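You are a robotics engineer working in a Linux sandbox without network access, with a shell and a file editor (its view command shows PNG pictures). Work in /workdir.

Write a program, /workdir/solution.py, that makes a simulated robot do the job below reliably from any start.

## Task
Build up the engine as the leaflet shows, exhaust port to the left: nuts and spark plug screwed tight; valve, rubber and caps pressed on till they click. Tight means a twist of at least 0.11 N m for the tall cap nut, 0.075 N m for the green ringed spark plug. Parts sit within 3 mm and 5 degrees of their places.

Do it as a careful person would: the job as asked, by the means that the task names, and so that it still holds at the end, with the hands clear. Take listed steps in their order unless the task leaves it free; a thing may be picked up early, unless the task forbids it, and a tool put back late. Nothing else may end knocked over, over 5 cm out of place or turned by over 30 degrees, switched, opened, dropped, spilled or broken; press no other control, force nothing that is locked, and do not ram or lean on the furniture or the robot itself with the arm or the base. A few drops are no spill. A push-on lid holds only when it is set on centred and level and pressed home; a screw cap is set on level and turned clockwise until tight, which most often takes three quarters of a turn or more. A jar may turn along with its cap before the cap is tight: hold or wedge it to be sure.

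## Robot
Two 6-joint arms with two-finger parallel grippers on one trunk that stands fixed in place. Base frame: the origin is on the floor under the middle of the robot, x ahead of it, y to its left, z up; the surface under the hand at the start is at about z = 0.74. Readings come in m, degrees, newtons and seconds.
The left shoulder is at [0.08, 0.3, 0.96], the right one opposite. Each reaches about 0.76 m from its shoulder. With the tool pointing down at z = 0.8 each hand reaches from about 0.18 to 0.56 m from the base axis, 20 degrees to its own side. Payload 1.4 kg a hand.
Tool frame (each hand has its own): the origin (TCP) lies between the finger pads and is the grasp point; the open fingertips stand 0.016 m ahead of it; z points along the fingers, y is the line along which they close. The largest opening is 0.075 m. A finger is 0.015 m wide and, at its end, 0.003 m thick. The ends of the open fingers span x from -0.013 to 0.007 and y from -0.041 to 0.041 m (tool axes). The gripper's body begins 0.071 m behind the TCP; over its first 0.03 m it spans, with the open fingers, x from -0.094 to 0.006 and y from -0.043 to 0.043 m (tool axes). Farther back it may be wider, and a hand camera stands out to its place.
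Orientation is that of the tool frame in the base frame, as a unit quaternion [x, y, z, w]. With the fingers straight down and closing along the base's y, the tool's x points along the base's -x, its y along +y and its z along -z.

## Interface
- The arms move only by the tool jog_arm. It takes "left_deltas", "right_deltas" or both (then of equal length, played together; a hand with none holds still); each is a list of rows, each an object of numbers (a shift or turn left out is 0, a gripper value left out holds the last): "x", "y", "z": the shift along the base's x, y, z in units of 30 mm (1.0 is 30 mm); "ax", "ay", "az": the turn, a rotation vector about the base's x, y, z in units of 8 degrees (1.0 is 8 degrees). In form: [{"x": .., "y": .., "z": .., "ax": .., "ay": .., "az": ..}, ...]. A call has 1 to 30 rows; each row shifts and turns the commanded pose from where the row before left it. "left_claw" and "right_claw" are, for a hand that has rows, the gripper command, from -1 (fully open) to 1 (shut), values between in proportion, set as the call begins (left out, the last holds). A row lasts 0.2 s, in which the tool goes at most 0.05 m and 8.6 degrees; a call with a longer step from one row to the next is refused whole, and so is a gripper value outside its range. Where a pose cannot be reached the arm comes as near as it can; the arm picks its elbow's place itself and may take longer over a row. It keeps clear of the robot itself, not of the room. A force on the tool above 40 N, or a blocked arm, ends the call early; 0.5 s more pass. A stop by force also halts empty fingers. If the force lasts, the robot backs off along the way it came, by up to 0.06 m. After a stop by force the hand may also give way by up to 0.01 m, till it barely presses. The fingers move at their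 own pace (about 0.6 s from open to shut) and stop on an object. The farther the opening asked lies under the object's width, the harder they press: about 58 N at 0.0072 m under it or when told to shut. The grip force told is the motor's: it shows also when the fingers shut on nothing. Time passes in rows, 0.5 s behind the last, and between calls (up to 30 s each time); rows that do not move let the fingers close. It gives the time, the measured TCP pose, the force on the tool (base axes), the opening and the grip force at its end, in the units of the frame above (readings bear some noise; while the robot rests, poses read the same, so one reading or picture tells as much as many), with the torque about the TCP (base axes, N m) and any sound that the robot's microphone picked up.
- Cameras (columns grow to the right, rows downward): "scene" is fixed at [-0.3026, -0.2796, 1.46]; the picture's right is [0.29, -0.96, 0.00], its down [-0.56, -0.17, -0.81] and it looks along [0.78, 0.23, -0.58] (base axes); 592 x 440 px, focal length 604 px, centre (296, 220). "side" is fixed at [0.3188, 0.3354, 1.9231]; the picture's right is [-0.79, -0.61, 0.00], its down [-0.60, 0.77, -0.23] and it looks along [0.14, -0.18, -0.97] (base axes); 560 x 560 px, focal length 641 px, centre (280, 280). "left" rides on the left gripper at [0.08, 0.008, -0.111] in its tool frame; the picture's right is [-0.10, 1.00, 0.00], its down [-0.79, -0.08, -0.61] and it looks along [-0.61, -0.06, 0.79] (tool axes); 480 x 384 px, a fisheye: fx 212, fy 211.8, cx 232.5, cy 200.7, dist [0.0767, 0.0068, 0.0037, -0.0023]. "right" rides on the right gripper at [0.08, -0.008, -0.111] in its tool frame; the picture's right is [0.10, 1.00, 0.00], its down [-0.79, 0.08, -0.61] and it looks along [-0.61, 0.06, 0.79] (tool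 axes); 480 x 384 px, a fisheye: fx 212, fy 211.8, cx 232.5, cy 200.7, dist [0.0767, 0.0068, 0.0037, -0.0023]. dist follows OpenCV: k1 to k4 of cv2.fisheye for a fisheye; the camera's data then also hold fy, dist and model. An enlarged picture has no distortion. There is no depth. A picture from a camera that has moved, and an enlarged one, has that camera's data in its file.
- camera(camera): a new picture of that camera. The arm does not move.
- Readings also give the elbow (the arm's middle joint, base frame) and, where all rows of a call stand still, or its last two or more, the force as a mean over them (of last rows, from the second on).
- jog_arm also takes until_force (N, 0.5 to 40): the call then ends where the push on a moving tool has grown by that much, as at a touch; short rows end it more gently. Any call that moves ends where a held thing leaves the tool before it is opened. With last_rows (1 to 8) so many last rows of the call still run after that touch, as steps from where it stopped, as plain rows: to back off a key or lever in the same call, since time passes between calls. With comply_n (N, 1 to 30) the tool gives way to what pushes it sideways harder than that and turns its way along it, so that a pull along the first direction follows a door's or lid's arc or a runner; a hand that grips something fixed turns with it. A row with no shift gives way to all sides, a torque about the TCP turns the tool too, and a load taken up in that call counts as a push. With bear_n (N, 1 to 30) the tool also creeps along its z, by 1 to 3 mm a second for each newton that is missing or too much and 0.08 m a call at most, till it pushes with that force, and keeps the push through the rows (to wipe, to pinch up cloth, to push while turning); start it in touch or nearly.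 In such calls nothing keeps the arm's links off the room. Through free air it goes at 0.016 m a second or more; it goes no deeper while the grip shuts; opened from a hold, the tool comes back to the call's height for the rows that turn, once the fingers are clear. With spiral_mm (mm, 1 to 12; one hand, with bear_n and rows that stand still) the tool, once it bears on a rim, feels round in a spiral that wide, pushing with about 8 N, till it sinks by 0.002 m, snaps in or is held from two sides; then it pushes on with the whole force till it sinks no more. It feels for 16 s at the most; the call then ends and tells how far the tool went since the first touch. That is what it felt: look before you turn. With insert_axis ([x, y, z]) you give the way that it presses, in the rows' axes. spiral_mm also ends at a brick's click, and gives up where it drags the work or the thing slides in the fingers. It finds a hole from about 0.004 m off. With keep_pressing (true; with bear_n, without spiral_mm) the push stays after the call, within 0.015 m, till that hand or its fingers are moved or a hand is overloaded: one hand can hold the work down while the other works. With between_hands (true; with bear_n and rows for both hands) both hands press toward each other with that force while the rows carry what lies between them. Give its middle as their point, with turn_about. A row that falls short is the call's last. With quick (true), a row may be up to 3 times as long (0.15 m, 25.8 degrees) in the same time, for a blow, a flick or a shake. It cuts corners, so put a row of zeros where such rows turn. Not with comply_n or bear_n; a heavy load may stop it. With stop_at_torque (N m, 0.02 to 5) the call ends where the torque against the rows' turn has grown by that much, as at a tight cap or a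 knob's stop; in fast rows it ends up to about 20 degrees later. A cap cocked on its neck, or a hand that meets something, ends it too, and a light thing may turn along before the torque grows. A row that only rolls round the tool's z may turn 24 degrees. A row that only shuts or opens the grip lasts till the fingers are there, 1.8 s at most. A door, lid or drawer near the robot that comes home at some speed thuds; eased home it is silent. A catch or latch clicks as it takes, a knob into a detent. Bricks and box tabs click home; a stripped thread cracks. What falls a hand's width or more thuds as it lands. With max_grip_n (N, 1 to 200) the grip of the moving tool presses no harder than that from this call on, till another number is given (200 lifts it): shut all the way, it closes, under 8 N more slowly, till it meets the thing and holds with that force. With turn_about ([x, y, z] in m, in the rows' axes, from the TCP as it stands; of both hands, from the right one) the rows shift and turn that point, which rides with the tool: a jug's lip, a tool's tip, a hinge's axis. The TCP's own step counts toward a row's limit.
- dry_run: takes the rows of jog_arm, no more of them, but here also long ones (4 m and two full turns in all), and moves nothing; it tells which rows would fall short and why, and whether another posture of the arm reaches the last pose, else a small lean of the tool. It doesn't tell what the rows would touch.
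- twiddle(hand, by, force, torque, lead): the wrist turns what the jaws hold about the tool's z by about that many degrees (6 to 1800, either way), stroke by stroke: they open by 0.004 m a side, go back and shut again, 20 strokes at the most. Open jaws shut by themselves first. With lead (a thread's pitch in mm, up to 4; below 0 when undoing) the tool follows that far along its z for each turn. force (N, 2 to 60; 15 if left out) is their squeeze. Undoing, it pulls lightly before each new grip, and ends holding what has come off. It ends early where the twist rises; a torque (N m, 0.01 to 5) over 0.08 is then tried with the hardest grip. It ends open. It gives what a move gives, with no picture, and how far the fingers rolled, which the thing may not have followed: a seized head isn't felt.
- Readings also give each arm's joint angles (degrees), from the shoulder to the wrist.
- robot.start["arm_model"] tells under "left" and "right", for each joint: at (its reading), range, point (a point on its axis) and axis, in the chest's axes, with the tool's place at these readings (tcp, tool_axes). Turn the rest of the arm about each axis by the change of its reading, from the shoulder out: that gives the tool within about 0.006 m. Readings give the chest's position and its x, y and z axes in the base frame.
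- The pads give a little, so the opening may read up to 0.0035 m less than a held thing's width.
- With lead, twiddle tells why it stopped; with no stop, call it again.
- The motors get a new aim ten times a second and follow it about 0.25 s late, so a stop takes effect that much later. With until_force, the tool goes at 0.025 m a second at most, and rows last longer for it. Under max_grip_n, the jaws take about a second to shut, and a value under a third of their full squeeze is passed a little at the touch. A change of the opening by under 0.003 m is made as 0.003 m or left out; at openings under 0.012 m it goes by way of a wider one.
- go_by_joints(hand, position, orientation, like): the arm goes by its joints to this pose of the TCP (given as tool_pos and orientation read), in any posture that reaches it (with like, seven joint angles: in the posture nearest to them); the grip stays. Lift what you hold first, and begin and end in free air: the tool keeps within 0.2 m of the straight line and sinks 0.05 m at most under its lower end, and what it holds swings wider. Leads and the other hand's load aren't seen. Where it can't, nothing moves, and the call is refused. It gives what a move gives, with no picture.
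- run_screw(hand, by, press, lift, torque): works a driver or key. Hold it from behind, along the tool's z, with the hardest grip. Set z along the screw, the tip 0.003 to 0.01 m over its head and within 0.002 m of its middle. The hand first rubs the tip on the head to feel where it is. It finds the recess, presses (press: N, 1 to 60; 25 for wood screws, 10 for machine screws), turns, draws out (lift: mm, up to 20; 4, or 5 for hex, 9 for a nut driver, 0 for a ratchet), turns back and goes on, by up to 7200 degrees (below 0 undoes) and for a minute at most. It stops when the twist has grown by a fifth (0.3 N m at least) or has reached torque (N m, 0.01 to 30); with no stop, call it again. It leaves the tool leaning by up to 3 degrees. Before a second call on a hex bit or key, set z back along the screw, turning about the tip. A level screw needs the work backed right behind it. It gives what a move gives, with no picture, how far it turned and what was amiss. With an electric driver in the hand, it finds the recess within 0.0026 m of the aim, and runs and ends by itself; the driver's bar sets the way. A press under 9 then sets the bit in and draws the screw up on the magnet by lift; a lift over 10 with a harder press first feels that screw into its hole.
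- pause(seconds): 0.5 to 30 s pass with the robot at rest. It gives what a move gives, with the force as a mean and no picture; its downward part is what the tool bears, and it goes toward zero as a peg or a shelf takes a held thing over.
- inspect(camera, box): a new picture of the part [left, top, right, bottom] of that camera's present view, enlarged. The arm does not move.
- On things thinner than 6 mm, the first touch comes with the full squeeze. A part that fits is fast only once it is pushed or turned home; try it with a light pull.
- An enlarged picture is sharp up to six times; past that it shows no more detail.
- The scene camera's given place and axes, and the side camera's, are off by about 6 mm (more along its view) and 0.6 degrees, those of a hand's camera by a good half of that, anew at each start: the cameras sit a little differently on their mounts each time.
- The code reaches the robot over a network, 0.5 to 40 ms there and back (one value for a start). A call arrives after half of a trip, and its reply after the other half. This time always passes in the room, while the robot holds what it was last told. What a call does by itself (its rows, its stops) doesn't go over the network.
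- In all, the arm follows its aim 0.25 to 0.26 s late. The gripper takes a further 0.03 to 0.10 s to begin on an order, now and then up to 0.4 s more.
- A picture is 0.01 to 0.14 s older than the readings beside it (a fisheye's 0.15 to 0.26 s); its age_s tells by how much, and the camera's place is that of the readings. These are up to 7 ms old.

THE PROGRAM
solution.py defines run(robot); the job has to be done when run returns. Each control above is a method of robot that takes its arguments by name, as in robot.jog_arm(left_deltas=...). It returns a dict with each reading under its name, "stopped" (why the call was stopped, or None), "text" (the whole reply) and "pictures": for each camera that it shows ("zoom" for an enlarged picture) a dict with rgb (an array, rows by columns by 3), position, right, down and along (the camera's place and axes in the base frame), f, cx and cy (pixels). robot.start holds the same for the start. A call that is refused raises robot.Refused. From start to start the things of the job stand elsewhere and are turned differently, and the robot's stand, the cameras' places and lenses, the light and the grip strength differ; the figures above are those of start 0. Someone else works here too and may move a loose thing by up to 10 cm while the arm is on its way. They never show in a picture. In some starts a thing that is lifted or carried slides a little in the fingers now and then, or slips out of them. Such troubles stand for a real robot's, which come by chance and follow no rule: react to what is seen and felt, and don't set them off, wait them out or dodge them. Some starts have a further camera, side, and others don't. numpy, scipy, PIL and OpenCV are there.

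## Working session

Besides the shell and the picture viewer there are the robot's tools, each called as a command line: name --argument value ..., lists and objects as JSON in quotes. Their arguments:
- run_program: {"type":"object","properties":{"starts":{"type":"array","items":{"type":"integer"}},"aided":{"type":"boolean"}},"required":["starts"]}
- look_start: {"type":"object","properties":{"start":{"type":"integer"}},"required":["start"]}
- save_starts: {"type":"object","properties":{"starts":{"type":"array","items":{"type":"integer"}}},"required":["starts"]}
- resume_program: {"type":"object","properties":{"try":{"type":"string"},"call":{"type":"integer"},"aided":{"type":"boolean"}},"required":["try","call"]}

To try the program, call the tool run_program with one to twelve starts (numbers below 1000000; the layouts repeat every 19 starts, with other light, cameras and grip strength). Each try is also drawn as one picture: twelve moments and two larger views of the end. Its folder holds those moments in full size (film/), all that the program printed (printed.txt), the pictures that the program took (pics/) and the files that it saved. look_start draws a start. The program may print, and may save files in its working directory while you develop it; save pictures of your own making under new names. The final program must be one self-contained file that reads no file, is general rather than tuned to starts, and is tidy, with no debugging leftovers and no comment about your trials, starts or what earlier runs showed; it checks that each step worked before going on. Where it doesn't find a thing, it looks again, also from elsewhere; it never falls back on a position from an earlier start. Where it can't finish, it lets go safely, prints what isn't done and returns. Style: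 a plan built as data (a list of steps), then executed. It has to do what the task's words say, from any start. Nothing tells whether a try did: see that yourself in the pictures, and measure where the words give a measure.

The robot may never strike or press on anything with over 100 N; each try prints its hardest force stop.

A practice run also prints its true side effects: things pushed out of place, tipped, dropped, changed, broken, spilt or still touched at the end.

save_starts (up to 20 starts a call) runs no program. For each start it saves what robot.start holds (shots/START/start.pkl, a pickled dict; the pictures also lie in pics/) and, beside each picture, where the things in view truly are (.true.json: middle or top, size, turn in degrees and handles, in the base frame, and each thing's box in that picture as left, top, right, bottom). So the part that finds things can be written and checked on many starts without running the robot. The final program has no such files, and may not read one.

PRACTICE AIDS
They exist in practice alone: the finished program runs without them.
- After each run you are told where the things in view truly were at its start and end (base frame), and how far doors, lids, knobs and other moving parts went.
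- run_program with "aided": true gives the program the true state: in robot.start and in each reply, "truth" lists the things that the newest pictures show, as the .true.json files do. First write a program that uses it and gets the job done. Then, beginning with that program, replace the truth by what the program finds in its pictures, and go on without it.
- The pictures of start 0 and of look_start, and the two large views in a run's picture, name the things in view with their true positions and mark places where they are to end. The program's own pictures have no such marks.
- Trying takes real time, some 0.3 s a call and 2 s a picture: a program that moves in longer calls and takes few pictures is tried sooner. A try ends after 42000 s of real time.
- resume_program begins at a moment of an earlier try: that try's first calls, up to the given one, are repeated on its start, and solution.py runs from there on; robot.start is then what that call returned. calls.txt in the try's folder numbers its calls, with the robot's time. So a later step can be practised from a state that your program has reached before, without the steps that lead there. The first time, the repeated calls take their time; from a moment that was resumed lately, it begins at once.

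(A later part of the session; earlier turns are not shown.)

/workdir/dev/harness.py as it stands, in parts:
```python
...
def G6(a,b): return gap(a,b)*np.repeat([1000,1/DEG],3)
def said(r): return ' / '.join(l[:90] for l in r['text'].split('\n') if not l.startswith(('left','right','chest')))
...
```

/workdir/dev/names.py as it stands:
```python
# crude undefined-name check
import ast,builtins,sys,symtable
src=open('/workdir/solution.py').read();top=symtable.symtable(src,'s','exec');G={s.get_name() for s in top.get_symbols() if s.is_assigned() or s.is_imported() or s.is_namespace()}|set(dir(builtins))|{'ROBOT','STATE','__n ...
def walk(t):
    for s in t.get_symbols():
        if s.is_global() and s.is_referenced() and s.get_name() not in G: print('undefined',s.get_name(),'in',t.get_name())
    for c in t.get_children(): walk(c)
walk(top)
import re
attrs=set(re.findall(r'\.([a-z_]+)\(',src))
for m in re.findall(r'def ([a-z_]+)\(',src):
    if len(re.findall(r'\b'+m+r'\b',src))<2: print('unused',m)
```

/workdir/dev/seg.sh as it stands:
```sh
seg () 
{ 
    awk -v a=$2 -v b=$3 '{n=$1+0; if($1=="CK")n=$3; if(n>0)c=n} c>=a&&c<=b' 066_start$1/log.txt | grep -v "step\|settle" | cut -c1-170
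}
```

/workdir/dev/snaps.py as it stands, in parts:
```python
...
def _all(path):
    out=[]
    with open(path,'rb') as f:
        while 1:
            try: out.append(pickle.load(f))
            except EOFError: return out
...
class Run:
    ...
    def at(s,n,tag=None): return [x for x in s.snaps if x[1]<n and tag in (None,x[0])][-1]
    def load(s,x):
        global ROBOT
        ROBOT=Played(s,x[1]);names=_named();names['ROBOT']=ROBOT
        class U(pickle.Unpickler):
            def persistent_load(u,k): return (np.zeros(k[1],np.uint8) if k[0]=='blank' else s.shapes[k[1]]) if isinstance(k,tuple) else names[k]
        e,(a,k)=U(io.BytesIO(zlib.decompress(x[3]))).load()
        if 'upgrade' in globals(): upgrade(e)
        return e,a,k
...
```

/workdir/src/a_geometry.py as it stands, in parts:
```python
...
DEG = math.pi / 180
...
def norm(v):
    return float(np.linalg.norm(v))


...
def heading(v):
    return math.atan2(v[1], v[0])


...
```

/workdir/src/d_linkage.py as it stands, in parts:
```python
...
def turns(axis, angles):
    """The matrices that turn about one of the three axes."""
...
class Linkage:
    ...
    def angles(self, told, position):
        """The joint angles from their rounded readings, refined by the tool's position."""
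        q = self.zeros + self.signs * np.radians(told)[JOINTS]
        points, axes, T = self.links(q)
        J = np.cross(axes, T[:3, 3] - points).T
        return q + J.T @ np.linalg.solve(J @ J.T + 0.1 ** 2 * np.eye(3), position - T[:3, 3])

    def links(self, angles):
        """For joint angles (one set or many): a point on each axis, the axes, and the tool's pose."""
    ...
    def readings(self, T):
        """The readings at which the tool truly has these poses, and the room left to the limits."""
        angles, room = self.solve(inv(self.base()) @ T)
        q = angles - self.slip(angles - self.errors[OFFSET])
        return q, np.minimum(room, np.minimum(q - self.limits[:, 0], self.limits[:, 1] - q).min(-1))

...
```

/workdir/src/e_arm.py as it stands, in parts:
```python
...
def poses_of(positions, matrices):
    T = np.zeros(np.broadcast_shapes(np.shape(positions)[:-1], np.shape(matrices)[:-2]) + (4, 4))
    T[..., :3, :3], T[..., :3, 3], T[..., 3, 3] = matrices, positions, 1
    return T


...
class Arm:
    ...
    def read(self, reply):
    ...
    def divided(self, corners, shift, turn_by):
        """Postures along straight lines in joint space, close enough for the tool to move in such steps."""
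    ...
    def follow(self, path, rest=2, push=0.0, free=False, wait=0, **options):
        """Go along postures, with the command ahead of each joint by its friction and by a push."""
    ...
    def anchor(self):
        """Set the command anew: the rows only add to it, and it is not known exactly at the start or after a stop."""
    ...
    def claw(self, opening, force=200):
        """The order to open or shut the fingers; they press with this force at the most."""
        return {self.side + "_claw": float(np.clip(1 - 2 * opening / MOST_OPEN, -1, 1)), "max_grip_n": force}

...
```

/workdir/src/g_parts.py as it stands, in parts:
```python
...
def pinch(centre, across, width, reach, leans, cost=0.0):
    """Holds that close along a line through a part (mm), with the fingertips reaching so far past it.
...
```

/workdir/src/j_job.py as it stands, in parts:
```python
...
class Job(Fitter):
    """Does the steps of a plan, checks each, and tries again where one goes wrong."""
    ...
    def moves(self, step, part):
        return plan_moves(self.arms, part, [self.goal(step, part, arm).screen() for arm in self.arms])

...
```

```bash
cd /workdir/dev; cat > /tmp/q2.py <<'E'
exec(open('snaps.py').read())
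R=Run('066_start7')
M=_all(R.dir+'/moves.pkl')
e,a,k=R.load(R.at(1170,'gauge'));arm=a[0];print(arm.side,a[2][:3,3])
L=arm.linkage
qs={}
for n in range(1160,1240):
    kind,r=R.replies[n]
    if kind!='jog_arm': continue
    q=L.angles(r[arm.side+'_joint angles'],np.array(r[arm.side+'_tool_pos']))
    m=[m for m in M if m[1]==arm.side and norm(m[3]-q)<1e-6]
    if m:
        m=m[0];print(n,r['t'],'q',q/DEG,'err',(q-m[2][-1])/DEG,'pos err',G6(L.links(m[2][-1])[2],L.links(q)[2])[:3],r[arm.side+'_opening'],np.array(r[arm.side+'_ft_force']))
E
python3 /tmp/q2.py; awk '$1>=1196 && $1<=1207' ../runs/066_start7/replies.txt | cut -c1-330
```

```text
right [ 0.5  -0.01  0.91]
1161 1489.0 q [ 21.37  53.63  31.83  80.82  43.51 -67.3 ] err [ 0.24 -0.13 -1.7  -0.07  0.93  0.83] pos err [3.46 1.34 7.75] 0.024 [-7.1 -1.8 -0.2]
1164 1491.4 q [ 21.3   51.37  43.18  72.8   43.49 -67.3 ] err [-0.05 -0.85  1.74 -1.71  0.41  0.59] pos err [ 1.54 -0.85 -0.92] 0.024 [3.7 1.2 0.6]
1165 1494.5 q [30.87 24.63 93.23 18.01 85.31 -2.1 ] err [ 0.05  1.25 -0.59  0.52  1.33 -0.18] pos err [ 2.36 -2.66 -8.19] 0.0238 [ 7.8  4.1 -0.6]
1166 1496.5 q [ 37.76  27.73  87.    27.09 111.01  24.1 ] err [-0.08  1.46 -1.54  3.11  0.02  0.14] pos err [-3.46 -3.5  -9.01] 0.024 [-6.5 -6.2 -1.4]
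1167 1501.6 q [ 20.89  45.23  54.51  62.59  44.51 -60.3 ] err [-0.56 -0.28  0.37 -0.66  0.35  0.46] pos err [ 3.93 -4.58  0.47] 0.024 [-12.7  -2.4  -3.8]
1168 1506.2 q [30.85 23.44 92.69 20.08 84.39 -2.1 ] err [ 0.03  0.06 -1.13  2.59  0.4  -0.17] pos err [-2.85 -2.9   0.81] 0.012 [5.2 2.4 3.9]
1169 1508.2 q [ 37.99  26.72  87.1   26.69 111.1   23.8 ] err [ 0.16  0.46 -1.45  2.71  0.11 -0.16] pos err [-3.36 -1.32 -0.22] 0.012 [-8.  -6.8  0.7]
1170 1513.3 q [ 21.23  45.24  54.6   62.37  44.7  -60.2 ] err [-0.22 -0.27  0.45 -0.88  0.54  0.56] pos err [ 3.02 -2.2  -0.13] 0.024 [-13.4  -1.6  -3.2]
1171 1518.3 q [30.92 23.87 92.73 18.94 84.59 -1.6 ] err [ 0.11  0.49 -1.09  1.44  0.61  0.33] pos err [ 0.1  -0.56 -0.42] 0.0124 [5.8 3.  2.8]
1172 1520.3 q [ 37.78  27.01  87.12  25.82 110.61  23.9 ] err [-0.05  0.74 -1.43  1.84 -0.38 -0.06] pos err [-0.64  0.2  -1.22] 0.0124 [-6.7 -5.7  0.1]
1173 1525.4 q [ 21.22  45.15  54.78  62.35  44.8  -60.41] err [-0.23 -0.37  0.63 -0.91  0.64  0.35] pos err [ 2.9  -2.71 -0.43] 0.0244 [-13.2  -2.   -3.4]
1174 1529.9 q [30.81 23.69 92.89 19.   84.2  -2.3 ] err [-0.01  0.31 -0.93  1.5   0.21 -0.38] pos err [-0.44 -1.38 -0.11] 0.0138 [4.5 2.5 3.5]
1175 1531.9 q [ 37.77  26.95  87.1   25.98 110.8   23.9 ] err [-0.06  0.69 -1.44  2.   -0.19 -0.06] pos err [-0.77 -0.62 -0.9 ] 0.0138 [-5.8 -4.8  0.7]
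1176 1537.0 q [ 21.19  45.1   54.81  62.41  44.8  -60.5 ] err [-0.27 -0.41  0.66 -0.85  0.64  0.26] pos err [ 2.84 -3.07 -0.25] 0.0238 [-11.9  -2.   -2.9]
1177 1541.5 q [30.8  23.78 92.69 19.4  84.2  -2.2 ] err [-0.01  0.4  -1.13  1.91  0.22 -0.28] pos err [-0.93 -1.67 -0.51] 0.012 [5.9 2.6 3.6]
1178 1544.0 q [ 37.85  27.    87.11  26.11 111.02  24.  ] err [ 0.02  0.73 -1.44  2.13  0.03  0.04] pos err [-1.25 -0.79 -1.43] 0.012 [-7.4 -5.6 -0.4]
1179 1549.1 q [ 21.03  45.3   54.51  62.72  44.59 -60.7 ] err [-0.42 -0.21  0.37 -0.54  0.43  0.07] pos err [ 3.25 -3.88 -0.35] 0.024 [-12.8  -2.4  -3.6]
1182 1553.9 q [30.74 23.51 93.29 18.79 84.02 -2.11] err [-0.08  0.08 -0.7   1.51  0.04 -0.18] pos err [-1.35 -1.88  0.35] 0.0136 [4.2 2.3 4.6]
1183 1555.8 q [ 37.74  26.81  87.51  25.51 110.49  23.8 ] err [-0.1   0.5  -1.21  1.75 -0.5  -0.16] pos err [-1.02 -0.23 -0.47] 0.0132 [-7.3 -6.  -0.5]
1184 1560.9 q [ 21.08  45.47  54.43  62.75  44.7  -60.49] err [-0.37 -0.02  0.01 -0.24  0.54  0.27] pos err [ 3.08 -3.66 -0.51] 0.0242 [-12.9  -2.3  -3.6]
1185 1565.5 q [30.79 23.68 93.27 18.78 84.2  -2.2 ] err [-0.03  0.25 -0.73  1.51  0.22 -0.28] pos err [-1.14 -1.99 -0.96] 0.0136 [5.9 3.  4. ]
1186 1567.4 q [ 37.74  26.96  87.45  25.82 110.48  23.5 ] err [-0.09  0.65 -1.27  2.06 -0.51 -0.46] pos err [-1.72 -0.94 -1.96] 0.0136 [-6.7 -6.1  0.3]
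1187 1572.5 q [ 20.98  45.39  54.59  62.6   44.4  -60.8 ] err [-0.47 -0.1   0.17 -0.4   0.24 -0.04] pos err [ 3.44 -3.78 -0.11] 0.0236 [-13.7  -2.1  -3.8]
1188 1577.1 q [30.77 23.63 93.1  18.99 84.11 -2.3 ] err [-0.05  0.2  -0.89  1.72  0.13 -0.38] pos err [-1.15 -1.99  0.06] 0.012 [5.6 2.3 4.5]
1189 1579.0 q [ 37.71  26.79  87.5   25.8  110.5   23.7 ] err [-0.13  0.48 -1.23  2.04 -0.49 -0.26] pos err [-1.63 -1.13 -0.78] 0.012 [-7.1 -6.1  0.3]
1190 1584.2 q [ 21.14  45.32  54.75  62.14  44.72 -60.29] err [-0.32 -0.17  0.32 -0.86  0.56  0.47] pos err [ 3.86 -2.85 -0.4 ] 0.024 [-9.6 -1.2 -2.8]
1191 1588.7 q [30.67 23.77 93.01 18.89 83.68 -2.39] err [-0.14  0.33 -0.98  1.61 -0.3  -0.47] pos err [-0.74 -1.32 -0.13] 0.0136 [5.6 3.1 4.1]
1192 1590.6 q [ 37.73  26.86  87.47  25.59 110.49  23.6 ] err [-0.11  0.54 -1.26  1.83 -0.5  -0.36] pos err [-1.03 -0.53 -0.69] 0.0136 [-6.4 -5.7  0.5]
1193 1595.8 q [ 20.98  45.55  54.28  62.81  44.7  -60.7 ] err [-0.48  0.06 -0.15 -0.19  0.54  0.06] pos err [ 4.05 -4.38 -0.42] 0.0236 [-11.3  -1.1  -2.8]
1196 1600.5 q [30.74 23.33 93.3  19.23 83.98 -2.4 ] err [-0.08 -0.17 -0.88  2.2  -0.   -0.48] pos err [-2.58 -2.79  1.99] 0.012 [5.  0.9 6.1]
1197 1602.6 q [ 37.69  26.53  87.81  25.79 110.5   23.6 ] err [-0.15  0.17 -1.11  2.28 -0.49 -0.36] pos err [-2.54 -2.14  0.6 ] 0.012 [-9.7 -6.2  1.1]
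1198 1607.8 q [ 20.71  45.81  54.11  63.1   44.4  -61.1 ] err [-0.75  0.34 -0.63  0.39  0.24 -0.34] pos err [ 4.65 -6.   -0.33] 0.024 [-12.9  -3.   -3.7]
1199 1612.3 q [30.65 23.22 93.51 19.9  83.78 -2.3 ] err [-0.17 -0.27 -0.66  2.88 -0.2  -0.38] pos err [-5.41 -4.62 -0.08] 0.012 [3.2 1.9 6. ]
1200 1614.2 q [ 37.75  26.36  88.22  26.13 110.12  23.19] err [-0.09 -0.01 -0.69  2.62 -0.87 -0.77] pos err [-5.7  -2.91 -1.52] 0.012 [-7.9 -6.2  1.4]
1201 1619.6 q [ 20.75  45.99  53.63  63.23  44.31 -61.09] err [-0.7   0.53 -1.11  0.52  0.15 -0.34] pos err [ 5.36 -5.07  0.56] 0.0238 [-11.6  -2.3  -2.4]
1202 1624.1 q [30.17 24.73 93.54 17.72 85.01 -2.7 ] err [-0.64  1.24 -0.64  0.69  1.02 -0.78] pos err [ 5.08 -7.79 -8.17] 0.0 [8.5 3.6 2.2]
1203 1626.0 q [ 36.85  27.42  88.5   24.4  111.28  23.5 ] err [-0.99  1.05 -0.41  0.88  0.29 -0.46] pos err [ 3.78 -9.56 -8.  ] 0.0 [-6.6 -7.1 -0.7]
1204 1631.2 q [ 20.39  45.92  53.2   61.59  45.11 -61.4 ] err [-1.06  0.46 -1.53 -1.12  0.94 -0.64] pos err [15.44 -6.91  3.57] 0.0238 [-11.5  -2.6  -1.6]
1205 1635.7 q [30.19 24.84 93.43 17.81 85.51 -2.6 ] err [-0.63  1.35 -0.75  0.78  1.52 -0.68] pos err [ 5.88 -8.8  -8.67] 0.0 [9.2 2.4 0.7]
1206 1637.7 q [ 36.94  27.61  88.11  25.11 111.39  23.2 ] err [-0.89  1.25 -0.8   1.59  0.39 -0.76] pos err [ 2.79 -9.85 -8.6 ] 0.0 [-4.9 -6.7 -1.2]
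1207 1642.9 q [ 20.55  46.34  53.41  60.18  46.09 -61.7 ] err [-0.91  0.87 -1.33 -2.53  1.93 -0.94] pos err [20.53 -6.33 -1.22] 0.0236 [-10.9  -1.5  -3.5]
1210 1647.8 q [30.06 24.98 93.41 17.81 84.91 -2.7 ] err [-0.76  1.5  -0.74  0.76  0.93 -0.78] pos err [ 5.59 -8.38 -9.84] 0.0 [8.6 2.9 0.7]
1211 1649.7 q [ 36.94  27.36  88.89  24.1  111.29  22.9 ] err [-0.9   1.   -0.01  0.56  0.3  -1.06] pos err [ 2.89 -9.74 -9.47] 0.0 [-5.4 -6.6 -1.6]
1212 1654.9 q [ 20.44  46.27  53.71  60.13  46.08 -61.69] err [-1.01  0.81 -0.98 -2.61  1.92 -0.93] pos err [20.17 -7.4  -2.39] 0.0236 [-11.3  -2.   -4.2]
1213 1659.4 q [30.07 24.82 93.73 17.52 84.81 -2.8 ] err [-0.75  1.33 -0.42  0.46  0.82 -0.88] pos err [ 5.09 -8.28 -9.82] 0.0 [7.4 3.2 0.6]
1214 1661.5 q [ 36.94  27.51  88.61  24.4  111.49  23.3 ] err [-0.89  1.15 -0.28  0.86  0.49 -0.66] pos err [ 3.18 -9.85 -9.55] 0.0 [-5.4 -7.1 -1.4]
1215 1666.8 q [ 20.48  46.63  52.69  60.88  45.81 -62.21] err [-0.98  1.16 -2.   -1.87  1.65 -1.45] pos err [20.62 -6.31 -0.37] 0.0238 [-10.4  -3.   -4.3]
1216 1671.3 q [30.12 25.16 93.2  17.92 85.09 -2.7 ] err [-0.7   1.67 -0.95  0.86  1.11 -0.78] pos err [  6.01  -8.09 -10.25] 0.0 [8.5 3.2 1.2]
1217 1673.3 q [ 36.81  27.38  88.98  23.99 110.9   22.8 ] err [-1.02  1.02  0.08  0.44 -0.1  -1.16] pos err [  2.97  -9.75 -10.26] 0.0 [-5.3 -6.2 -1.4]
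1218 1678.4 q [ 20.51  46.66  52.92  60.84  46.19 -62.09] err [-0.94  1.19 -1.78 -1.9   2.03 -1.33] pos err [20.28 -7.09 -2.29] 0.0238 [-10.3  -2.9  -4.5]
1219 1682.9 q [30.05 25.04 93.37 17.67 84.99 -2.8 ] err [-0.77  1.55 -0.78  0.61  1.   -0.88] pos err [ 6.35 -8.33 -9.71] 0.0 [8.7 3.4 2.6]
1220 1684.8 q [ 36.81  27.55  88.64  24.01 111.69  23.1 ] err [-1.02  1.19 -0.25  0.47  0.7  -0.86] pos err [  5.08 -10.74  -9.13] 0.0 [-5.1 -6.9 -2. ]
1221 1690.0 q [ 20.55  46.52  53.1   60.38  45.79 -62.1 ] err [-0.91  1.05 -1.6  -2.36  1.63 -1.34] pos err [20.64 -5.52 -1.07] 0.0238 [-9.8 -2.6 -4.4]
1224 1694.7 q [30.01 25.05 93.38 17.67 84.9  -3.  ] err [-0.81  1.57 -0.74  0.58  0.91 -1.08] pos err [  6.45  -8.62 -10.08] 0.0 [9.4 3.2 1.3]
1225 1696.6 q [ 36.78  27.59  88.58  24.28 111.11  22.7 ] err [-1.06  1.24 -0.29  0.7   0.11 -1.26] pos err [  3.96 -10.24 -10.13] 0.0 [-3.9 -6.2 -0.4]
1226 1701.9 q [ 20.56  46.84  52.53  60.91  45.92 -62.3 ] err [-0.9   1.37 -2.12 -1.88  1.76 -1.54] pos err [20.84 -5.78 -1.64] 0.0238 [-11.4  -2.3  -4.3]
1227 1706.4 q [30.11 24.93 93.56 17.66 84.9  -2.7 ] err [-0.71  1.46 -0.57  0.56  0.91 -0.78] pos err [  5.24  -8.02 -10.19] 0.0 [7.8 2.7 1. ]
1228 1708.3 q [ 36.82  27.35  89.    23.92 111.2   22.9 ] err [-1.02  1.    0.13  0.33  0.21 -1.06] pos err [  3.5  -10.33  -9.94] 0.0 [-5.7 -6.8  0. ]
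1229 1713.5 q [ 20.5   47.01  52.32  61.02  45.7  -62.2 ] err [-0.96  1.54 -2.33 -1.77  1.54 -1.44] pos err [20.96 -5.69 -1.85] 0.0238 [-9.  -1.1 -3.9]
1230 1718.0 q [29.89 24.88 93.87 17.08 84.4  -2.9 ] err [-0.93  1.41 -0.26 -0.01  0.42 -0.98] pos err [  6.07  -8.3  -10.41] 0.0 [8.9 2.3 1.5]
1231 1719.9 q [ 36.7   27.49  88.67  24.28 110.7   22.8 ] err [-1.14  1.14 -0.19  0.7  -0.29 -1.16] pos err [  3.46  -9.94 -10.13] 0.0 [-6.2 -7.7 -1.5]
1232 1725.1 q [ 20.38  47.18  51.92  61.73  45.7  -62.59] err [-1.08  1.71 -2.73 -1.06  1.54 -1.83] pos err [20.56 -7.08 -1.86] 0.0238 [-11.7  -2.4  -3.6]
1233 1729.6 q [29.99 25.11 93.44 17.53 84.6  -3.1 ] err [-0.83  1.64 -0.69  0.43  0.62 -1.18] pos err [  6.29  -7.98 -10.6 ] 0.0 [8.8 2.2 1. ]
1234 1731.5 q [ 36.67  27.57  88.61  24.12 110.98  22.7 ] err [-1.16  1.22 -0.25  0.54 -0.01 -1.26] pos err [  4.61 -10.44  -9.94] 0.0 [-5.2 -6.6 -0.1]
1235 1736.7 q [ 20.35  47.02  52.41  61.21  45.62 -62.3 ] err [-1.1   1.55 -2.24 -1.58  1.45 -1.54] pos err [20.64 -6.98 -2.44] 0.0238 [-10.8  -1.2  -4.1]
1238 1741.4 q [29.9  25.08 93.48 17.59 84.2  -2.8 ] err [-0.92  1.62 -0.6   0.44  0.22 -0.88] pos err [  5.57  -7.7  -11.01] 0.0 [7.4 2.8 1.4]
1239 1743.3 q [ 36.71  27.51  88.67  24.27 110.79  22.7 ] err [-1.12  1.17 -0.14  0.63 -0.2  -1.26] pos err [  3.55 -10.15 -10.52] 0.0 [-5.4 -6.9 -2.3]
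1196 jog_arm {'right_deltas': 20, 'right_claw': 1.0, 'max_grip_n': 22} stopped=None | t: 1600.5 / right joints allow a turn about the tool's z of: [120.0, -120.0]
1197 jog_arm {'right_deltas': 7} stopped=None | t: 1602.6 / right joints allow a turn about the tool's z of: [90.0, -140.0]
1198 jog_arm {'right_deltas': 23, 'right_claw': 0.36, 'max_grip_n': 200} stopped=None | t: 1607.8 / right joints allow a turn about the tool's z of: [180.0, -50.0]
1199 jog_arm {'right_deltas': 20, 'right_claw': 1.0, 'max_grip_n': 22} stopped=None | t: 1612.3 / right joints allow a turn about the tool's z of: [120.0, -120.0]
1200 jog_arm {'right_deltas': 7} stopped=None | t: 1614.2 / right joints allow a turn about the tool's z of: [90.0, -140.0]
1201 jog_arm {'right_deltas': 23, 'right_claw': 0.36, 'max_grip_n': 200} stopped=None | t: 1619.6 / right joints allow a turn about the tool's z of: [180.0, -50.0]
1202 jog_arm {'right_deltas': 20, 'right_claw': 1.0, 'max_grip_n': 22} stopped=None | t: 1624.1 / right joints allow a turn about the tool's z of: [120.0, -120.0]
1203 jog_arm {'right_deltas': 7} stopped=None | t: 1626.0 / right joints allow a turn about the tool's z of: [90.0, -140.0]
1204 jog_arm {'right_deltas': 23, 'right_claw': 0.36, 'max_grip_n': 200} stopped=None | t: 1631.2 / right joints allow a turn about the tool's z of: [180.0, -50.0]
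1205 jog_arm {'right_deltas': 20, 'right_claw': 1.0, 'max_grip_n': 22} stopped=None | t: 1635.7 / right joints allow a turn about the tool's z of: [120.0, -120.0]
1206 jog_arm {'right_deltas': 7} stopped=None | t: 1637.7 / right joints allow a turn about the tool's z of: [90.0, -140.0]
1207 jog_arm {'right_deltas': 23, 'right_claw': 0.36, 'max_grip_n': 200} stopped=None | t: 1642.9 / right joints allow a turn about the tool's z of: [180.0, -50.0]
```

```bash
cd /workdir/runs; cat > ../dev/scr.py <<'E'
import sys,glob,re
for d in sorted(glob.glob(f'/workdir/runs/{sys.argv[1]}_*'),key=lambda d:int(d.split('start')[1])):
    out='';k=0
    for l in open(d+'/log.txt'):
        w=l.split()
        if len(w)<2: continue
        if w[1]=='stroke': out+=f'\n  {w[0]} {w[2]} n{w[3]} lean{w[4][:2]} ';k=0
        elif w[1]=='start': out+=f'\n  {w[0]} start{w[2]} '
        elif w[1]=='twist':
            k+=1
            if k%2==0: o=float(w[3]);out+='O' if o>22.5 else '_' if o<3 else ('T' if float(w[2])-idle>.11 else '.')
            if k==2: idle=float(w[2])
        elif w[1]=='gauge': h=re.findall(r'-?[\d.]+',l.split('[')[1].split(']')[0]);out+=f'({float(h[2]):.1f}{"" if float(w[2])>.55 else "?"})'
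        elif l.startswith(('nut:','plug:')) and out: out+=' ['+l.split(':',1)[1].strip().replace('the ','').replace('was stopped: stopped in ','')[:60]+']'
        elif w[0]=='CK' and 'done' in l and ('nut' in l or 'plug\n' in l): out+=' DONE'
    if out: print(d.split('start')[1]+':',out)
E
python3 ../dev/scr.py 066
```

```text
0: 
  1259 start95 
  1263 right n25 lean24 (4.5)O....(2.9)....(1.8)....(0.4)....(-0.8)...(-1.1) DONE
  1386 start90  [left arm cannot reach]
  1389 right n25 lean36 (5.5)O..._(4.0)..__(4.1)____(4.0)____(3.9)____(3.9)____(4.0)_ [right arm row 10 (right hand): force on tool passed its limi]
  1487 right n25 lean36 (3.7)O....(2.7)....(1.2)____(1.5)___(1.9)_(2.5)____(1.9)____(1.8)____(2.6)____(2.4)____(2.1)_ [right arm was stopped: out of reach]
  1757 start105 
  1761 right n25 lean24 (5.2)O....(3.9)....(2.9)....(1.3)....(0.1).. [right arm row 19 (right hand): held thing left tool; command]
  1834 right n25 lean24 (-0.6)O..(-0.6) DONE
  1981 start85  [right arm cannot reach]
  1984 right n19 lean42 (6.1)O....(5.3)....(4.5)....(3.2)....(2.7)....(1.6)____(1.8)____(1.7)____(1.7)____(0.9)____(0.5)____(1.1)____(2.1)_ [nut is not tight]
  2164 right n19 lean42 (2.1)O____(2.1)____(2.0)____(2.0)____(2.2)____(1.5)____(1.8)____(1.6)____(1.5)____(0.8)____(-1.0)____(-1.7?) [nut is not to be seen on its thread] [right arm did not get through] [fingers have missed plug] [right arm did not get through]
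7: 
  1030 start110 
  1034 right n25 lean30 (5.9)O....(4.2)....(3.0)....(1.8)....(0.4)T.(0.0) DONE
  1154 start90 
  1158 right n19 lean48 (6.5)O....(5.5)....(4.3)..__(4.4)____(4.6)____(4.9)____(5.1)____(5.3)____(5.2)____(5.6)____(5.7)____(6.5) [right arm row 10 (right hand): force on tool passed its limi]
  1324 right n19 lean48 (6.5)O....(5.5)....(4.4)....(3.5)....(2.6) [right arm row 6 (right hand): held thing left tool; commande]
  1392 right n19 lean48 (2.6)O....(1.6)..T.(1.1) DONE
  1490 start15 
  1494 right n25 lean30 (6.1)O....(4.7)....(3.4)....(2.0)....(0.7).T [right arm row 7 (right hand): held thing left tool; commande]
  1567 right n25 lean30 (-0.1)O..(0.0) DONE
  1683 start110 
  1687 right n19 lean42 (8.1)O____(8.3) [right arm row 7 (right hand): held thing left tool; commande]
  1713 right n19 lean42 (8.3)O..T.(7.5).T.T(6.5).T..(5.5)..TT(4.7)..T.(3.5)...T(2.2) [right arm row 7 (right hand): held thing left tool; commande]
  1810 right n19 lean42 (2.5)O..(2.7).(2.7).(2.5).(3.0) [right arm row 14 (right hand): held thing left tool; command]
  1933 start90  [right arm cannot reach]
  1936 right n25 lean42 (4.3)O....(2.9)....(1.6)...T(0.3)T(0.0) DONE
8: 
  1691 start120 
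  1695 right n25 lean30 (5.3)O....(3.6)....(2.3)....(1.1)....(-0.2).TT(-0.4) DONE
  1895 start115 
  1899 right n25 lean24 (5.2)O....(4.0)....(2.9)._._(2.2)____(1.8)____(1.8)____(1.8)____(1.4)____(1.0)____(0.4)_ [nut is not tight]
  2038 right n25 lean24 (-0.1)O____(0.0)____(-0.2)____(-0.3)____(-0.5)____(-0.4)____(-0.6)____(-0.7)____(-0.8)____(-0.8)_ [nut is not tight]
  2176 right n25 lean24 (-1.3)O____(-2.4)____(-4.6?) [nut is not to be seen on its thread]
  2351 start100 
  2355 right n25 lean24 (7.2)O....(5.2)____(5.7)____(5.7)____(5.8)____(5.9).___(5.7)____(5.7)____(5.8)____(7.0)_ [nut is not tight]
  2494 right n25 lean24 (5.7)O____(5.5)____(5.6)____(5.6)____(5.7)____(5.6)____(5.5)____(5.6)____(5.5)____(5.4)_ [nut is not tight]
  2632 right n25 lean24 (3.8)O____(4.7?) [nut is not to be seen on its thread] [no hand can get at nut] [no hand can get at nut] [no hand can get at nut]
  2821 start90 
  2825 right n25 lean36 (1.6?) [plug is not to be seen on its thread]
  2829 right n25 lean36 (-0.3?) [plug is not to be seen on its thread]
  2833 right n25 lean36 (0.8?) [plug is not to be seen on its thread]
10: 
  1412 start105  [left arm row 6 (left hand): force on tool passed its limit a]
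  1416 left n25 lean60 (30.3?) [nut is not to be seen on its thread]
  1422 left n25 lean60 (32.0?) [nut is not to be seen on its thread]
  1548 start100 
  1552 left n25 lean24 (5.9)O....(4.8)..._(3.6)____(3.6)_.__(3.2)____(3.5)____(3.2)____(3.1)____(3.3)____(3.3)_ [nut is not tight]
  1690 left n25 lean24  [left arm did not get through]
  1692 left n25 lean24  [left arm did not get through] [nut does not go on]
  2292 start120 
  2296 right n25 lean30 (4.9)O....(3.5)....(1.8)....(1.1)....(-0.3).TT(-2.6) DONE
  2501 start105 
  2505 right n19 lean54 (-4.6)O____ [right arm row 12 (right hand): force on tool passed its limi]
  2533 right n19 lean54  [right arm row 13 (right hand): force on tool passed its limi]
  2545 right n19 lean54  [right arm row 10 (right hand): arm was blocked (hand on some] [right arm row 4 (right hand): force on tool passed its limit]
  2616 start85 
  2620 left n25 lean42 (2.8)O....(0.5)....(0.0)....(-1.7) [left arm row 20 (left hand): held thing left tool; commanded]
  2674 left n25 lean42 (-3.2)OTT(-2.4) DONE
12: 
  1187 start85  [left arm cannot reach]
  1190 left n25 lean24 (5.5)O....(4.0)....(2.7)....(1.4)_.__(1.2)____(1.0)____(1.1)____(1.3)____(1.4)____(1.4)_ [nut is not tight]
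  1328 left n25 lean24 (1.1)O____(1.5)____(1.6)____(1.5)____(1.5)____(1.6)____(1.4)____(1.3)____(1.3)____(1.4)_ [nut is not tight]
  1627 start105  [left arm cannot reach]
  1630 left n25 lean24 (5.5)O....(4.0)....(2.8)....(1.6)....(0.0)....(-1.4)..__(-1.9)_.__(-1.6)____(-1.1)____(-1.2)_ [nut is not tight]
  1768 left n25 lean24 (-0.6)O____(-1.9)____(-1.8)____(-2.6)____(-2.1)____(-2.3)____(-2.9)____(-2.5)____(-2.3)____(-2.4)_ [nut is not tight]
13: 
  1956 start120 
  1960 right n25 lean24 (5.3)O....(4.1)....(2.6)....(1.4)....(-0.1)....(-1.3)....(-2.6)TT(-2.8) DONE
  2157 start100 
  2161 left n25 lean24 (5.8).....(4.5)....(3.2)....(1.9)....(0.7)...(0.2) DONE
  2285 start95 
  2289 right n25 lean24 (5.9)O....(4.5)....(3.3)....(2.5) [right arm row 6 (right hand): held thing left tool; commande]
  2345 right n25 lean24 (2.5)O..(2.6).(2.7).(2.3).(2.6).(2.6).(2.5).(2.6) [nut is not tight]
  2395 right n25 lean24 (2.5)O..(2.4).(2.6).(2.6).(2.4).(2.4).(2.4).(2.4) DONE
  2530 start110  [left arm cannot reach]
  2534 right n25 lean36 (5.9)O....(4.9)....(3.3)....(2.3)....(0.9).TT(0.2) DONE
  2710 start60  [right arm cannot reach]
  2713 right n25 lean30 (9.0)O....(10.0)..__(7.6?) [plug is not to be seen on its thread]
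  2750 right n25 lean30 (6.8?) [plug is not to be seen on its thread]
16: 
  1767 start105 
  1771 right n25 lean24 (5.2)O....(4.0)....(2.2)....(1.5)....(0.3)....(-0.9)....(-2.1)..T.(-2.7) DONE
  2092 start0 
  2095 right n25 lean24 (3.4?) [nut is not to be seen on its thread]
  2100 right n25 lean24 (1.9?) [nut is not to be seen on its thread]
  2104 right n25 lean24 (2.9?) [nut is not to be seen on its thread] [no hand can get at nut]
  2226 start120 
  2230 right n25 lean24 (5.6)O..._(4.5)____(5.0)____(4.7)____(4.5)____(4.6)____(4.5)____(4.5)____(4.5)____(4.3)_ [nut is not tight]
  2370 right n25 lean24  [right arm did not get through] [right arm did not get through] [right arm did not get through] [right arm did not get through]
```

```bash
cd /workdir; rm -rf bak/src_ctx9; cp -r src bak/src_ctx9; sed -n 1170,1173p runs/066_start7/calls.txt | cut -c1-400; cat dev/build.py; cat > dev/exp_d.py <<'E'
def script(robot,e):
    e=Job(robot);arm=e.arms[1];L=arm.linkage
    def err(q): return G6(L.links(q)[2],L.links(arm.q)[2])
    def rows(n,**k): return [dict(k) for _ in range(n)]
    def pos(r): return np.array(r['right_tool_pos'])*1000
    r=robot.jog_arm(right_deltas=rows(3,x=.3)+rows(3));p0=pos(r)
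    for v in (0.004,0.0004):
        for k in range(6): r=robot.jog_arm(right_deltas=rows(30,x=v))
        print('tiny',v,'expected',v*30*180,pos(r)-p0);p0=pos(r)
    arm.command=None;arm.read(r);arm.anchor()
    seat=np.array([0.5,-0.2,0.95])
    hold=pinch((0,0,22),Y,0,3,[48])[0][0]
    yaws=heading(seat-L.foot)-np.arange(-45,46,5)*DEG
    path=L.readings(poses_of(seat,turns(2,yaws))@hold);print(path[1].min()/DEG);path=path[0]
    arm.follow(arm.divided([arm.q,path[0]],0.03,7*DEG)[1:])
    for mode in ('plain','claw','anchor'):
        for k in range(8):
            a=dict(wait=7,**arm.claw(0,22)) if mode!='plain' else {}
            b=dict(wait=4,**arm.claw(0.024)) if mode!='plain' else {}
            arm.follow(path[1:],rest=1,**a);e1=err(path[-1])
            arm.follow(path[-2::-1],**b)
            print(mode,k,e1,err(path[0]))
            if mode=='anchor':
                t=arm.reply['t'];arm.anchor();print('   anchored',err(path[0]),arm.reply['t']-t,said(arm.reply))
E
cd dev; python3 build.py harness.py exp_d.py; (for i in $(seq 60); do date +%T; top -bn1 | sed -n '3p;8,10p'; sleep 3; done > /tmp/top.txt 2>&1 &)
```

```text
1170 1513.3 s jog_arm
1171 1518.3 s jog_arm
1172 1520.3 s jog_arm
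1173 1525.4 s jog_arm
import sys,glob
parts=sorted(glob.glob('/workdir/src/[a-z]*_*.py'))
s=''.join(open(f).read() for f in parts)
for f in sys.argv[1:]: s+='\n'+open(f).read()
compile(s,'solution.py','exec')
open('/workdir/solution.py','w').write(s)
import subprocess;subprocess.run(["python3","/workdir/dev/names.py"])
undefined SNAP in restore
undefined upgrade in restore
undefined upgrade in from_snap
unused prepare
unused __getattr__
unused pack
```

run_program --starts '[0]'

```text
start 0: the program ran to its end; ended at 337 s after 71 calls; force stops 0; side effects: none; picture: runs/067_start0/film.png
truly, at the start (base frame, m): base gasket middle [0.546, 0.226, 0.755], turned -135.0 degrees; copper head gasket middle [0.631, 0.312, 0.755], turned -135.0 degrees; finned barrel middle [0.677, 0.128, 0.777], turned -108.0 degrees; cylinder head middle [0.797, 0.244, 0.756], turned -70.0 degrees; hollow dowel middle [0.549, 0.329, 0.748], turned 131.0 degrees; hollow dowel middle [0.577, -0.137, 0.748], turned -74.0 degrees; thick washer middle [0.412, 0.118, 0.756], turned -135.0 degrees; thick washer middle [0.377, 0.083, 0.756], turned -135.0 degrees; thick washer middle [0.342, 0.047, 0.756], turned -135.0 degrees; thick washer middle [0.306, 0.012, 0.756], turned -135.0 degrees; tall cap nut middle [0.446, 0.052, 0.754], turned 167.0 degrees; tall cap nut middle [0.337, 0.097, 0.747], turned -22.0 degrees; tall cap nut middle [0.412, 0.011, 0.754], turned 81.0 degrees; tall cap nut middle [0.253, -0.034, 0.752], turned -47.0 degrees; green ringed spark plug middle [0.323, -0.139, 0.757], turned -135.0 degrees; plug cap middle [0.477, -0.206, 0.75], turned 31.0 degrees
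truly, at the end (base frame, m): base gasket middle [0.546, 0.226, 0.755], turned -135.0 degrees; copper head gasket middle [0.631, 0.312, 0.755], turned -135.0 degrees; finned barrel middle [0.677, 0.128, 0.777], turned -108.0 degrees; cylinder head middle [0.797, 0.244, 0.756], turned -70.0 degrees; hollow dowel middle [0.549, 0.329, 0.748], turned 131.0 degrees; hollow dowel middle [0.577, -0.137, 0.748], turned -74.0 degrees; thick washer middle [0.412, 0.118, 0.756], turned -135.0 degrees; thick washer middle [0.377, 0.083, 0.756], turned -135.0 degrees; thick washer middle [0.342, 0.047, 0.756], turned -135.0 degrees; thick washer middle [0.306, 0.012, 0.756], turned -135.0 degrees; tall cap nut middle [0.446, 0.052, 0.754], turned 167.0 degrees; tall cap nut middle [0.337, 0.097, 0.747], turned -22.0 degrees; tall cap nut middle [0.412, 0.011, 0.754], turned 81.0 degrees; tall cap nut middle [0.253, -0.034, 0.752], turned -47.0 degrees; green ringed spark plug middle [0.323, -0.139, 0.757], turned -135.0 degrees; plug cap middle [0.477, -0.206, 0.75], turned 31.0 degrees
anchor 7 [-1.33  0.7  -0.82 -0.29  0.33  0.43] [-1.56 -0.82 -0.22  0.01  0.32 -0.32]
   anchored [-1.75 -0.82 -0.73  0.    0.36 -0.16] 0.6999999999999886 t: 337.3
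```

```bash
cd /workdir; cat runs/067_start0/log.txt; head -40 /tmp/top.txt
```

```text
tiny 0.004 expected 21.599999999999998 [18.6 -0.1  0.6]
tiny 0.0004 expected 2.16 [3.  0.  0.7]
49.47218570418627
plain 0 [-1.78  1.1  -1.3  -0.05  0.43  0.74] [-1.36 -1.13 -0.11  0.05  0.28 -0.11]
plain 1 [-1.25  0.88 -0.8  -0.03  0.11  0.56] [-1.47 -1.11 -1.21 -0.01  0.45 -0.36]
plain 2 [-1.43  1.19 -1.71 -0.37  0.54  0.66] [-0.26 -1.01 -0.21 -0.01  0.16 -0.19]
plain 3 [-0.35  1.   -0.18 -0.12  0.3   0.53] [-1.47 -1.02 -1.11  0.04  0.11 -0.42]
plain 4 [-0.69  1.21 -0.89 -0.07  0.47  0.53] [-1.1  -1.23 -1.68  0.06  0.58 -0.19]
plain 5 [-1.25  1.28 -0.5  -0.11  0.49  0.63] [-1.54 -1.62 -1.21  0.01  0.1  -0.43]
plain 6 [-0.82  0.89 -1.23 -0.23  0.5   0.54] [-0.85 -1.01 -0.92 -0.09  0.17 -0.04]
plain 7 [-0.9   0.48 -1.01 -0.36  0.42  0.3 ] [-1.28 -1.01 -1.02  0.04 -0.08 -0.26]
claw 0 [-0.34  1.19 -1.21 -0.39  0.37  0.42] [-0.2  -1.51 -0.4  -0.11  0.3  -0.44]
claw 1 [-0.42  0.7   0.6  -0.26  0.29  0.55] [-1.11 -1.31 -1.    0.02  0.05 -0.46]
claw 2 [ 0.09  1.38 -0.31 -0.25  0.4   0.53] [-0.38 -1.3  -1.22 -0.02  0.16 -0.23]
claw 3 [ 0.05  1.88 -1.29 -0.21  0.21  0.5 ] [-0.56 -0.82 -0.42 -0.    0.2  -0.16]
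claw 4 [-0.83  0.88 -0.8  -0.22  0.54  0.21] [-0.1  -1.01 -1.18  0.03 -0.05 -0.26]
claw 5 [-0.99  1.68 -1.31 -0.36  0.65  0.46] [ 0.23 -0.62 -0.81 -0.21  0.16 -0.27]
claw 6 [-0.41  0.98 -1.19 -0.28  0.58  0.28] [-0.16 -1.1  -1.03  0.08 -0.12 -0.34]
claw 7 [-0.27  1.28 -0.69 -0.55  0.46  0.15] [ 1.09 -0.52 -0.81 -0.1   0.13 -0.15]
anchor 0 [-0.39  1.7  -1.4  -0.35  0.7   0.53] [ 0.39 -0.41 -0.79 -0.27 -0.01 -0.17]
   anchored [ 0.4  -0.82 -0.11 -0.   -0.04 -0.16] 0.6999999999999886 t: 255.0
anchor 1 [-1.6   1.4  -1.03 -0.09  0.39  0.5 ] [-0.99 -1.51 -1.    0.15  0.23 -0.37]
   anchored [-0.98 -1.71 -0.92 -0.01  0.11 -0.11] 0.6999999999999886 t: 266.7
anchor 2 [-0.47  1.19  0.02 -0.01  0.36  0.5 ] [-1.19 -1.43 -0.79  0.08  0.2  -0.38]
   anchored [-1.08 -1.53 -0.29 -0.    0.07 -0.25] 0.6999999999999886 t: 278.4
anchor 3 [-0.83  1.3  -0.59 -0.12  0.28  0.43] [-1.46 -0.71 -0.41 -0.09  0.07 -0.33]
   anchored [-1.47 -0.59 -0.3   0.02  0.02 -0.2 ] 0.7000000000000455 t: 290.1
anchor 4 [-1.18  1.08 -0.68 -0.02  0.41  0.53] [-1.26 -1.6  -1.81  0.15  0.25 -0.39]
   anchored [-1.07 -1.62 -0.69 -0.01  0.2  -0.27] 0.6999999999999886 t: 302.0
anchor 5 [-1.66  0.39 -0.21 -0.11  0.37  0.29] [-1.28 -2.12 -1.51  0.12  0.26 -0.38]
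   anchored [-1.15 -2.12 -1.3   0.08  0.2  -0.31] 0.6999999999999886 t: 313.9
anchor 6 [-1.8   1.69 -1.5   0.05  0.12  0.55] [-0.77 -2.21 -0.2   0.07  0.26 -0.32]
   anchored [-1.2  -2.22 -0.4   0.02  0.35 -0.25] 0.7000000000000455 t: 325.6
anchor 7 [-1.33  0.7  -0.82 -0.29  0.33  0.43] [-1.56 -0.82 -0.22  0.01  0.32 -0.32]
   anchored [-1.75 -0.82 -0.73  0.    0.36 -0.16] 0.6999999999999886 t: 337.3
12:47:41
%Cpu(s):  2.4 us,  0.0 sy,  0.0 ni, 97.6 id,  0.0 wa,  0.0 hi,  0.0 si,  0.0 st 
    1 root      10 -10   68472  16040   9916 S   0.0   0.4   3:26.07 process_a+
    2 root      20   0       0      0      0 S   0.0   0.0   0:00.01 kthreadd
    3 root      20   0       0      0      0 S   0.0   0.0   0:00.00 pool_work+
12:47:44
%Cpu(s):  0.0 us,  0.0 sy,  0.0 ni,100.0 id,  0.0 wa,  0.0 hi,  0.0 si,  0.0 st 
  625 root      20   0   27004  20796   4984 S   5.0   0.5   5:45.00 python3.13
    1 root      10 -10   67904  15552   9916 S   0.0   0.4   3:26.08 process_a+
    2 root      20   0       0      0      0 S   0.0   0.0   0:00.01 kthreadd
12:47:47
%Cpu(s):  0.0 us,  0.0 sy,  0.0 ni,100.0 id,  0.0 wa,  0.0 hi,  0.0 si,  0.0 st 
    1 root      10 -10   67904  15552   9916 S   0.0   0.4   3:26.09 process_a+
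    2 root      20   0       0      0      0 S   0.0   0.0   0:00.01 kthreadd
    3 root      20   0       0      0      0 S   0.0   0.0   0:00.00 pool_work+
12:47:50
%Cpu(s):  0.0 us,  0.0 sy,  0.0 ni,100.0 id,  0.0 wa,  0.0 hi,  0.0 si,  0.0 st 
    1 root      10 -10   67900  15548   9916 S   0.0   0.4   3:26.10 process_a+
    2 root      20   0       0      0      0 S   0.0   0.0   0:00.01 kthreadd
    3 root      20   0       0      0      0 S   0.0   0.0   0:00.00 pool_work+
12:47:53
%Cpu(s):  2.4 us,  0.0 sy,  0.0 ni, 97.6 id,  0.0 wa,  0.0 hi,  0.0 si,  0.0 st 
    1 root      10 -10   67388  15108   9916 S   0.0   0.4   3:26.11 process_a+
    2 root      20   0       0      0      0 S   0.0   0.0   0:00.01 kthreadd
    3 root      20   0       0      0      0 S   0.0   0.0   0:00.00 pool_work+
12:47:57
%Cpu(s):  0.0 us,  0.0 sy,  0.0 ni,100.0 id,  0.0 wa,  0.0 hi,  0.0 si,  0.0 st 
    1 root      10 -10   67388  15108   9916 S   0.0   0.4   3:26.12 process_a+
    2 root      20   0       0      0      0 S   0.0   0.0   0:00.01 kthreadd
    3 root      20   0       0      0      0 S   0.0   0.0   0:00.00 pool_work+
12:48:00
%Cpu(s):  4.9 us,  0.0 sy,  0.0 ni, 92.7 id,  0.0 wa,  0.0 hi,  0.0 si,  2.4 st 
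12447 agent     20   0  404100  94296  48384 S   5.0   2.3   0:00.57 python3.13
    1 root      10 -10   69544  16912   9916 S   0.0   0.4   3:26.15 process_a+
    2 root      20   0       0      0      0 S   0.0   0.0   0:00.01 kthreadd
12:48:03
%Cpu(s):  2.5 us,  0.0 sy,  0.0 ni, 97.5 id,  0.0 wa,  0.0 hi,  0.0 si,  0.0 st 
12444 agent     20   0   18552  14704   8784 S   5.0   0.4   0:00.06 python3.13
    1 root      10 -10   68632  16024   9916 S   0.0   0.4   3:26.16 process_a+
    2 root      20   0       0      0      0 S   0.0   0.0   0:00.01 kthreadd
```

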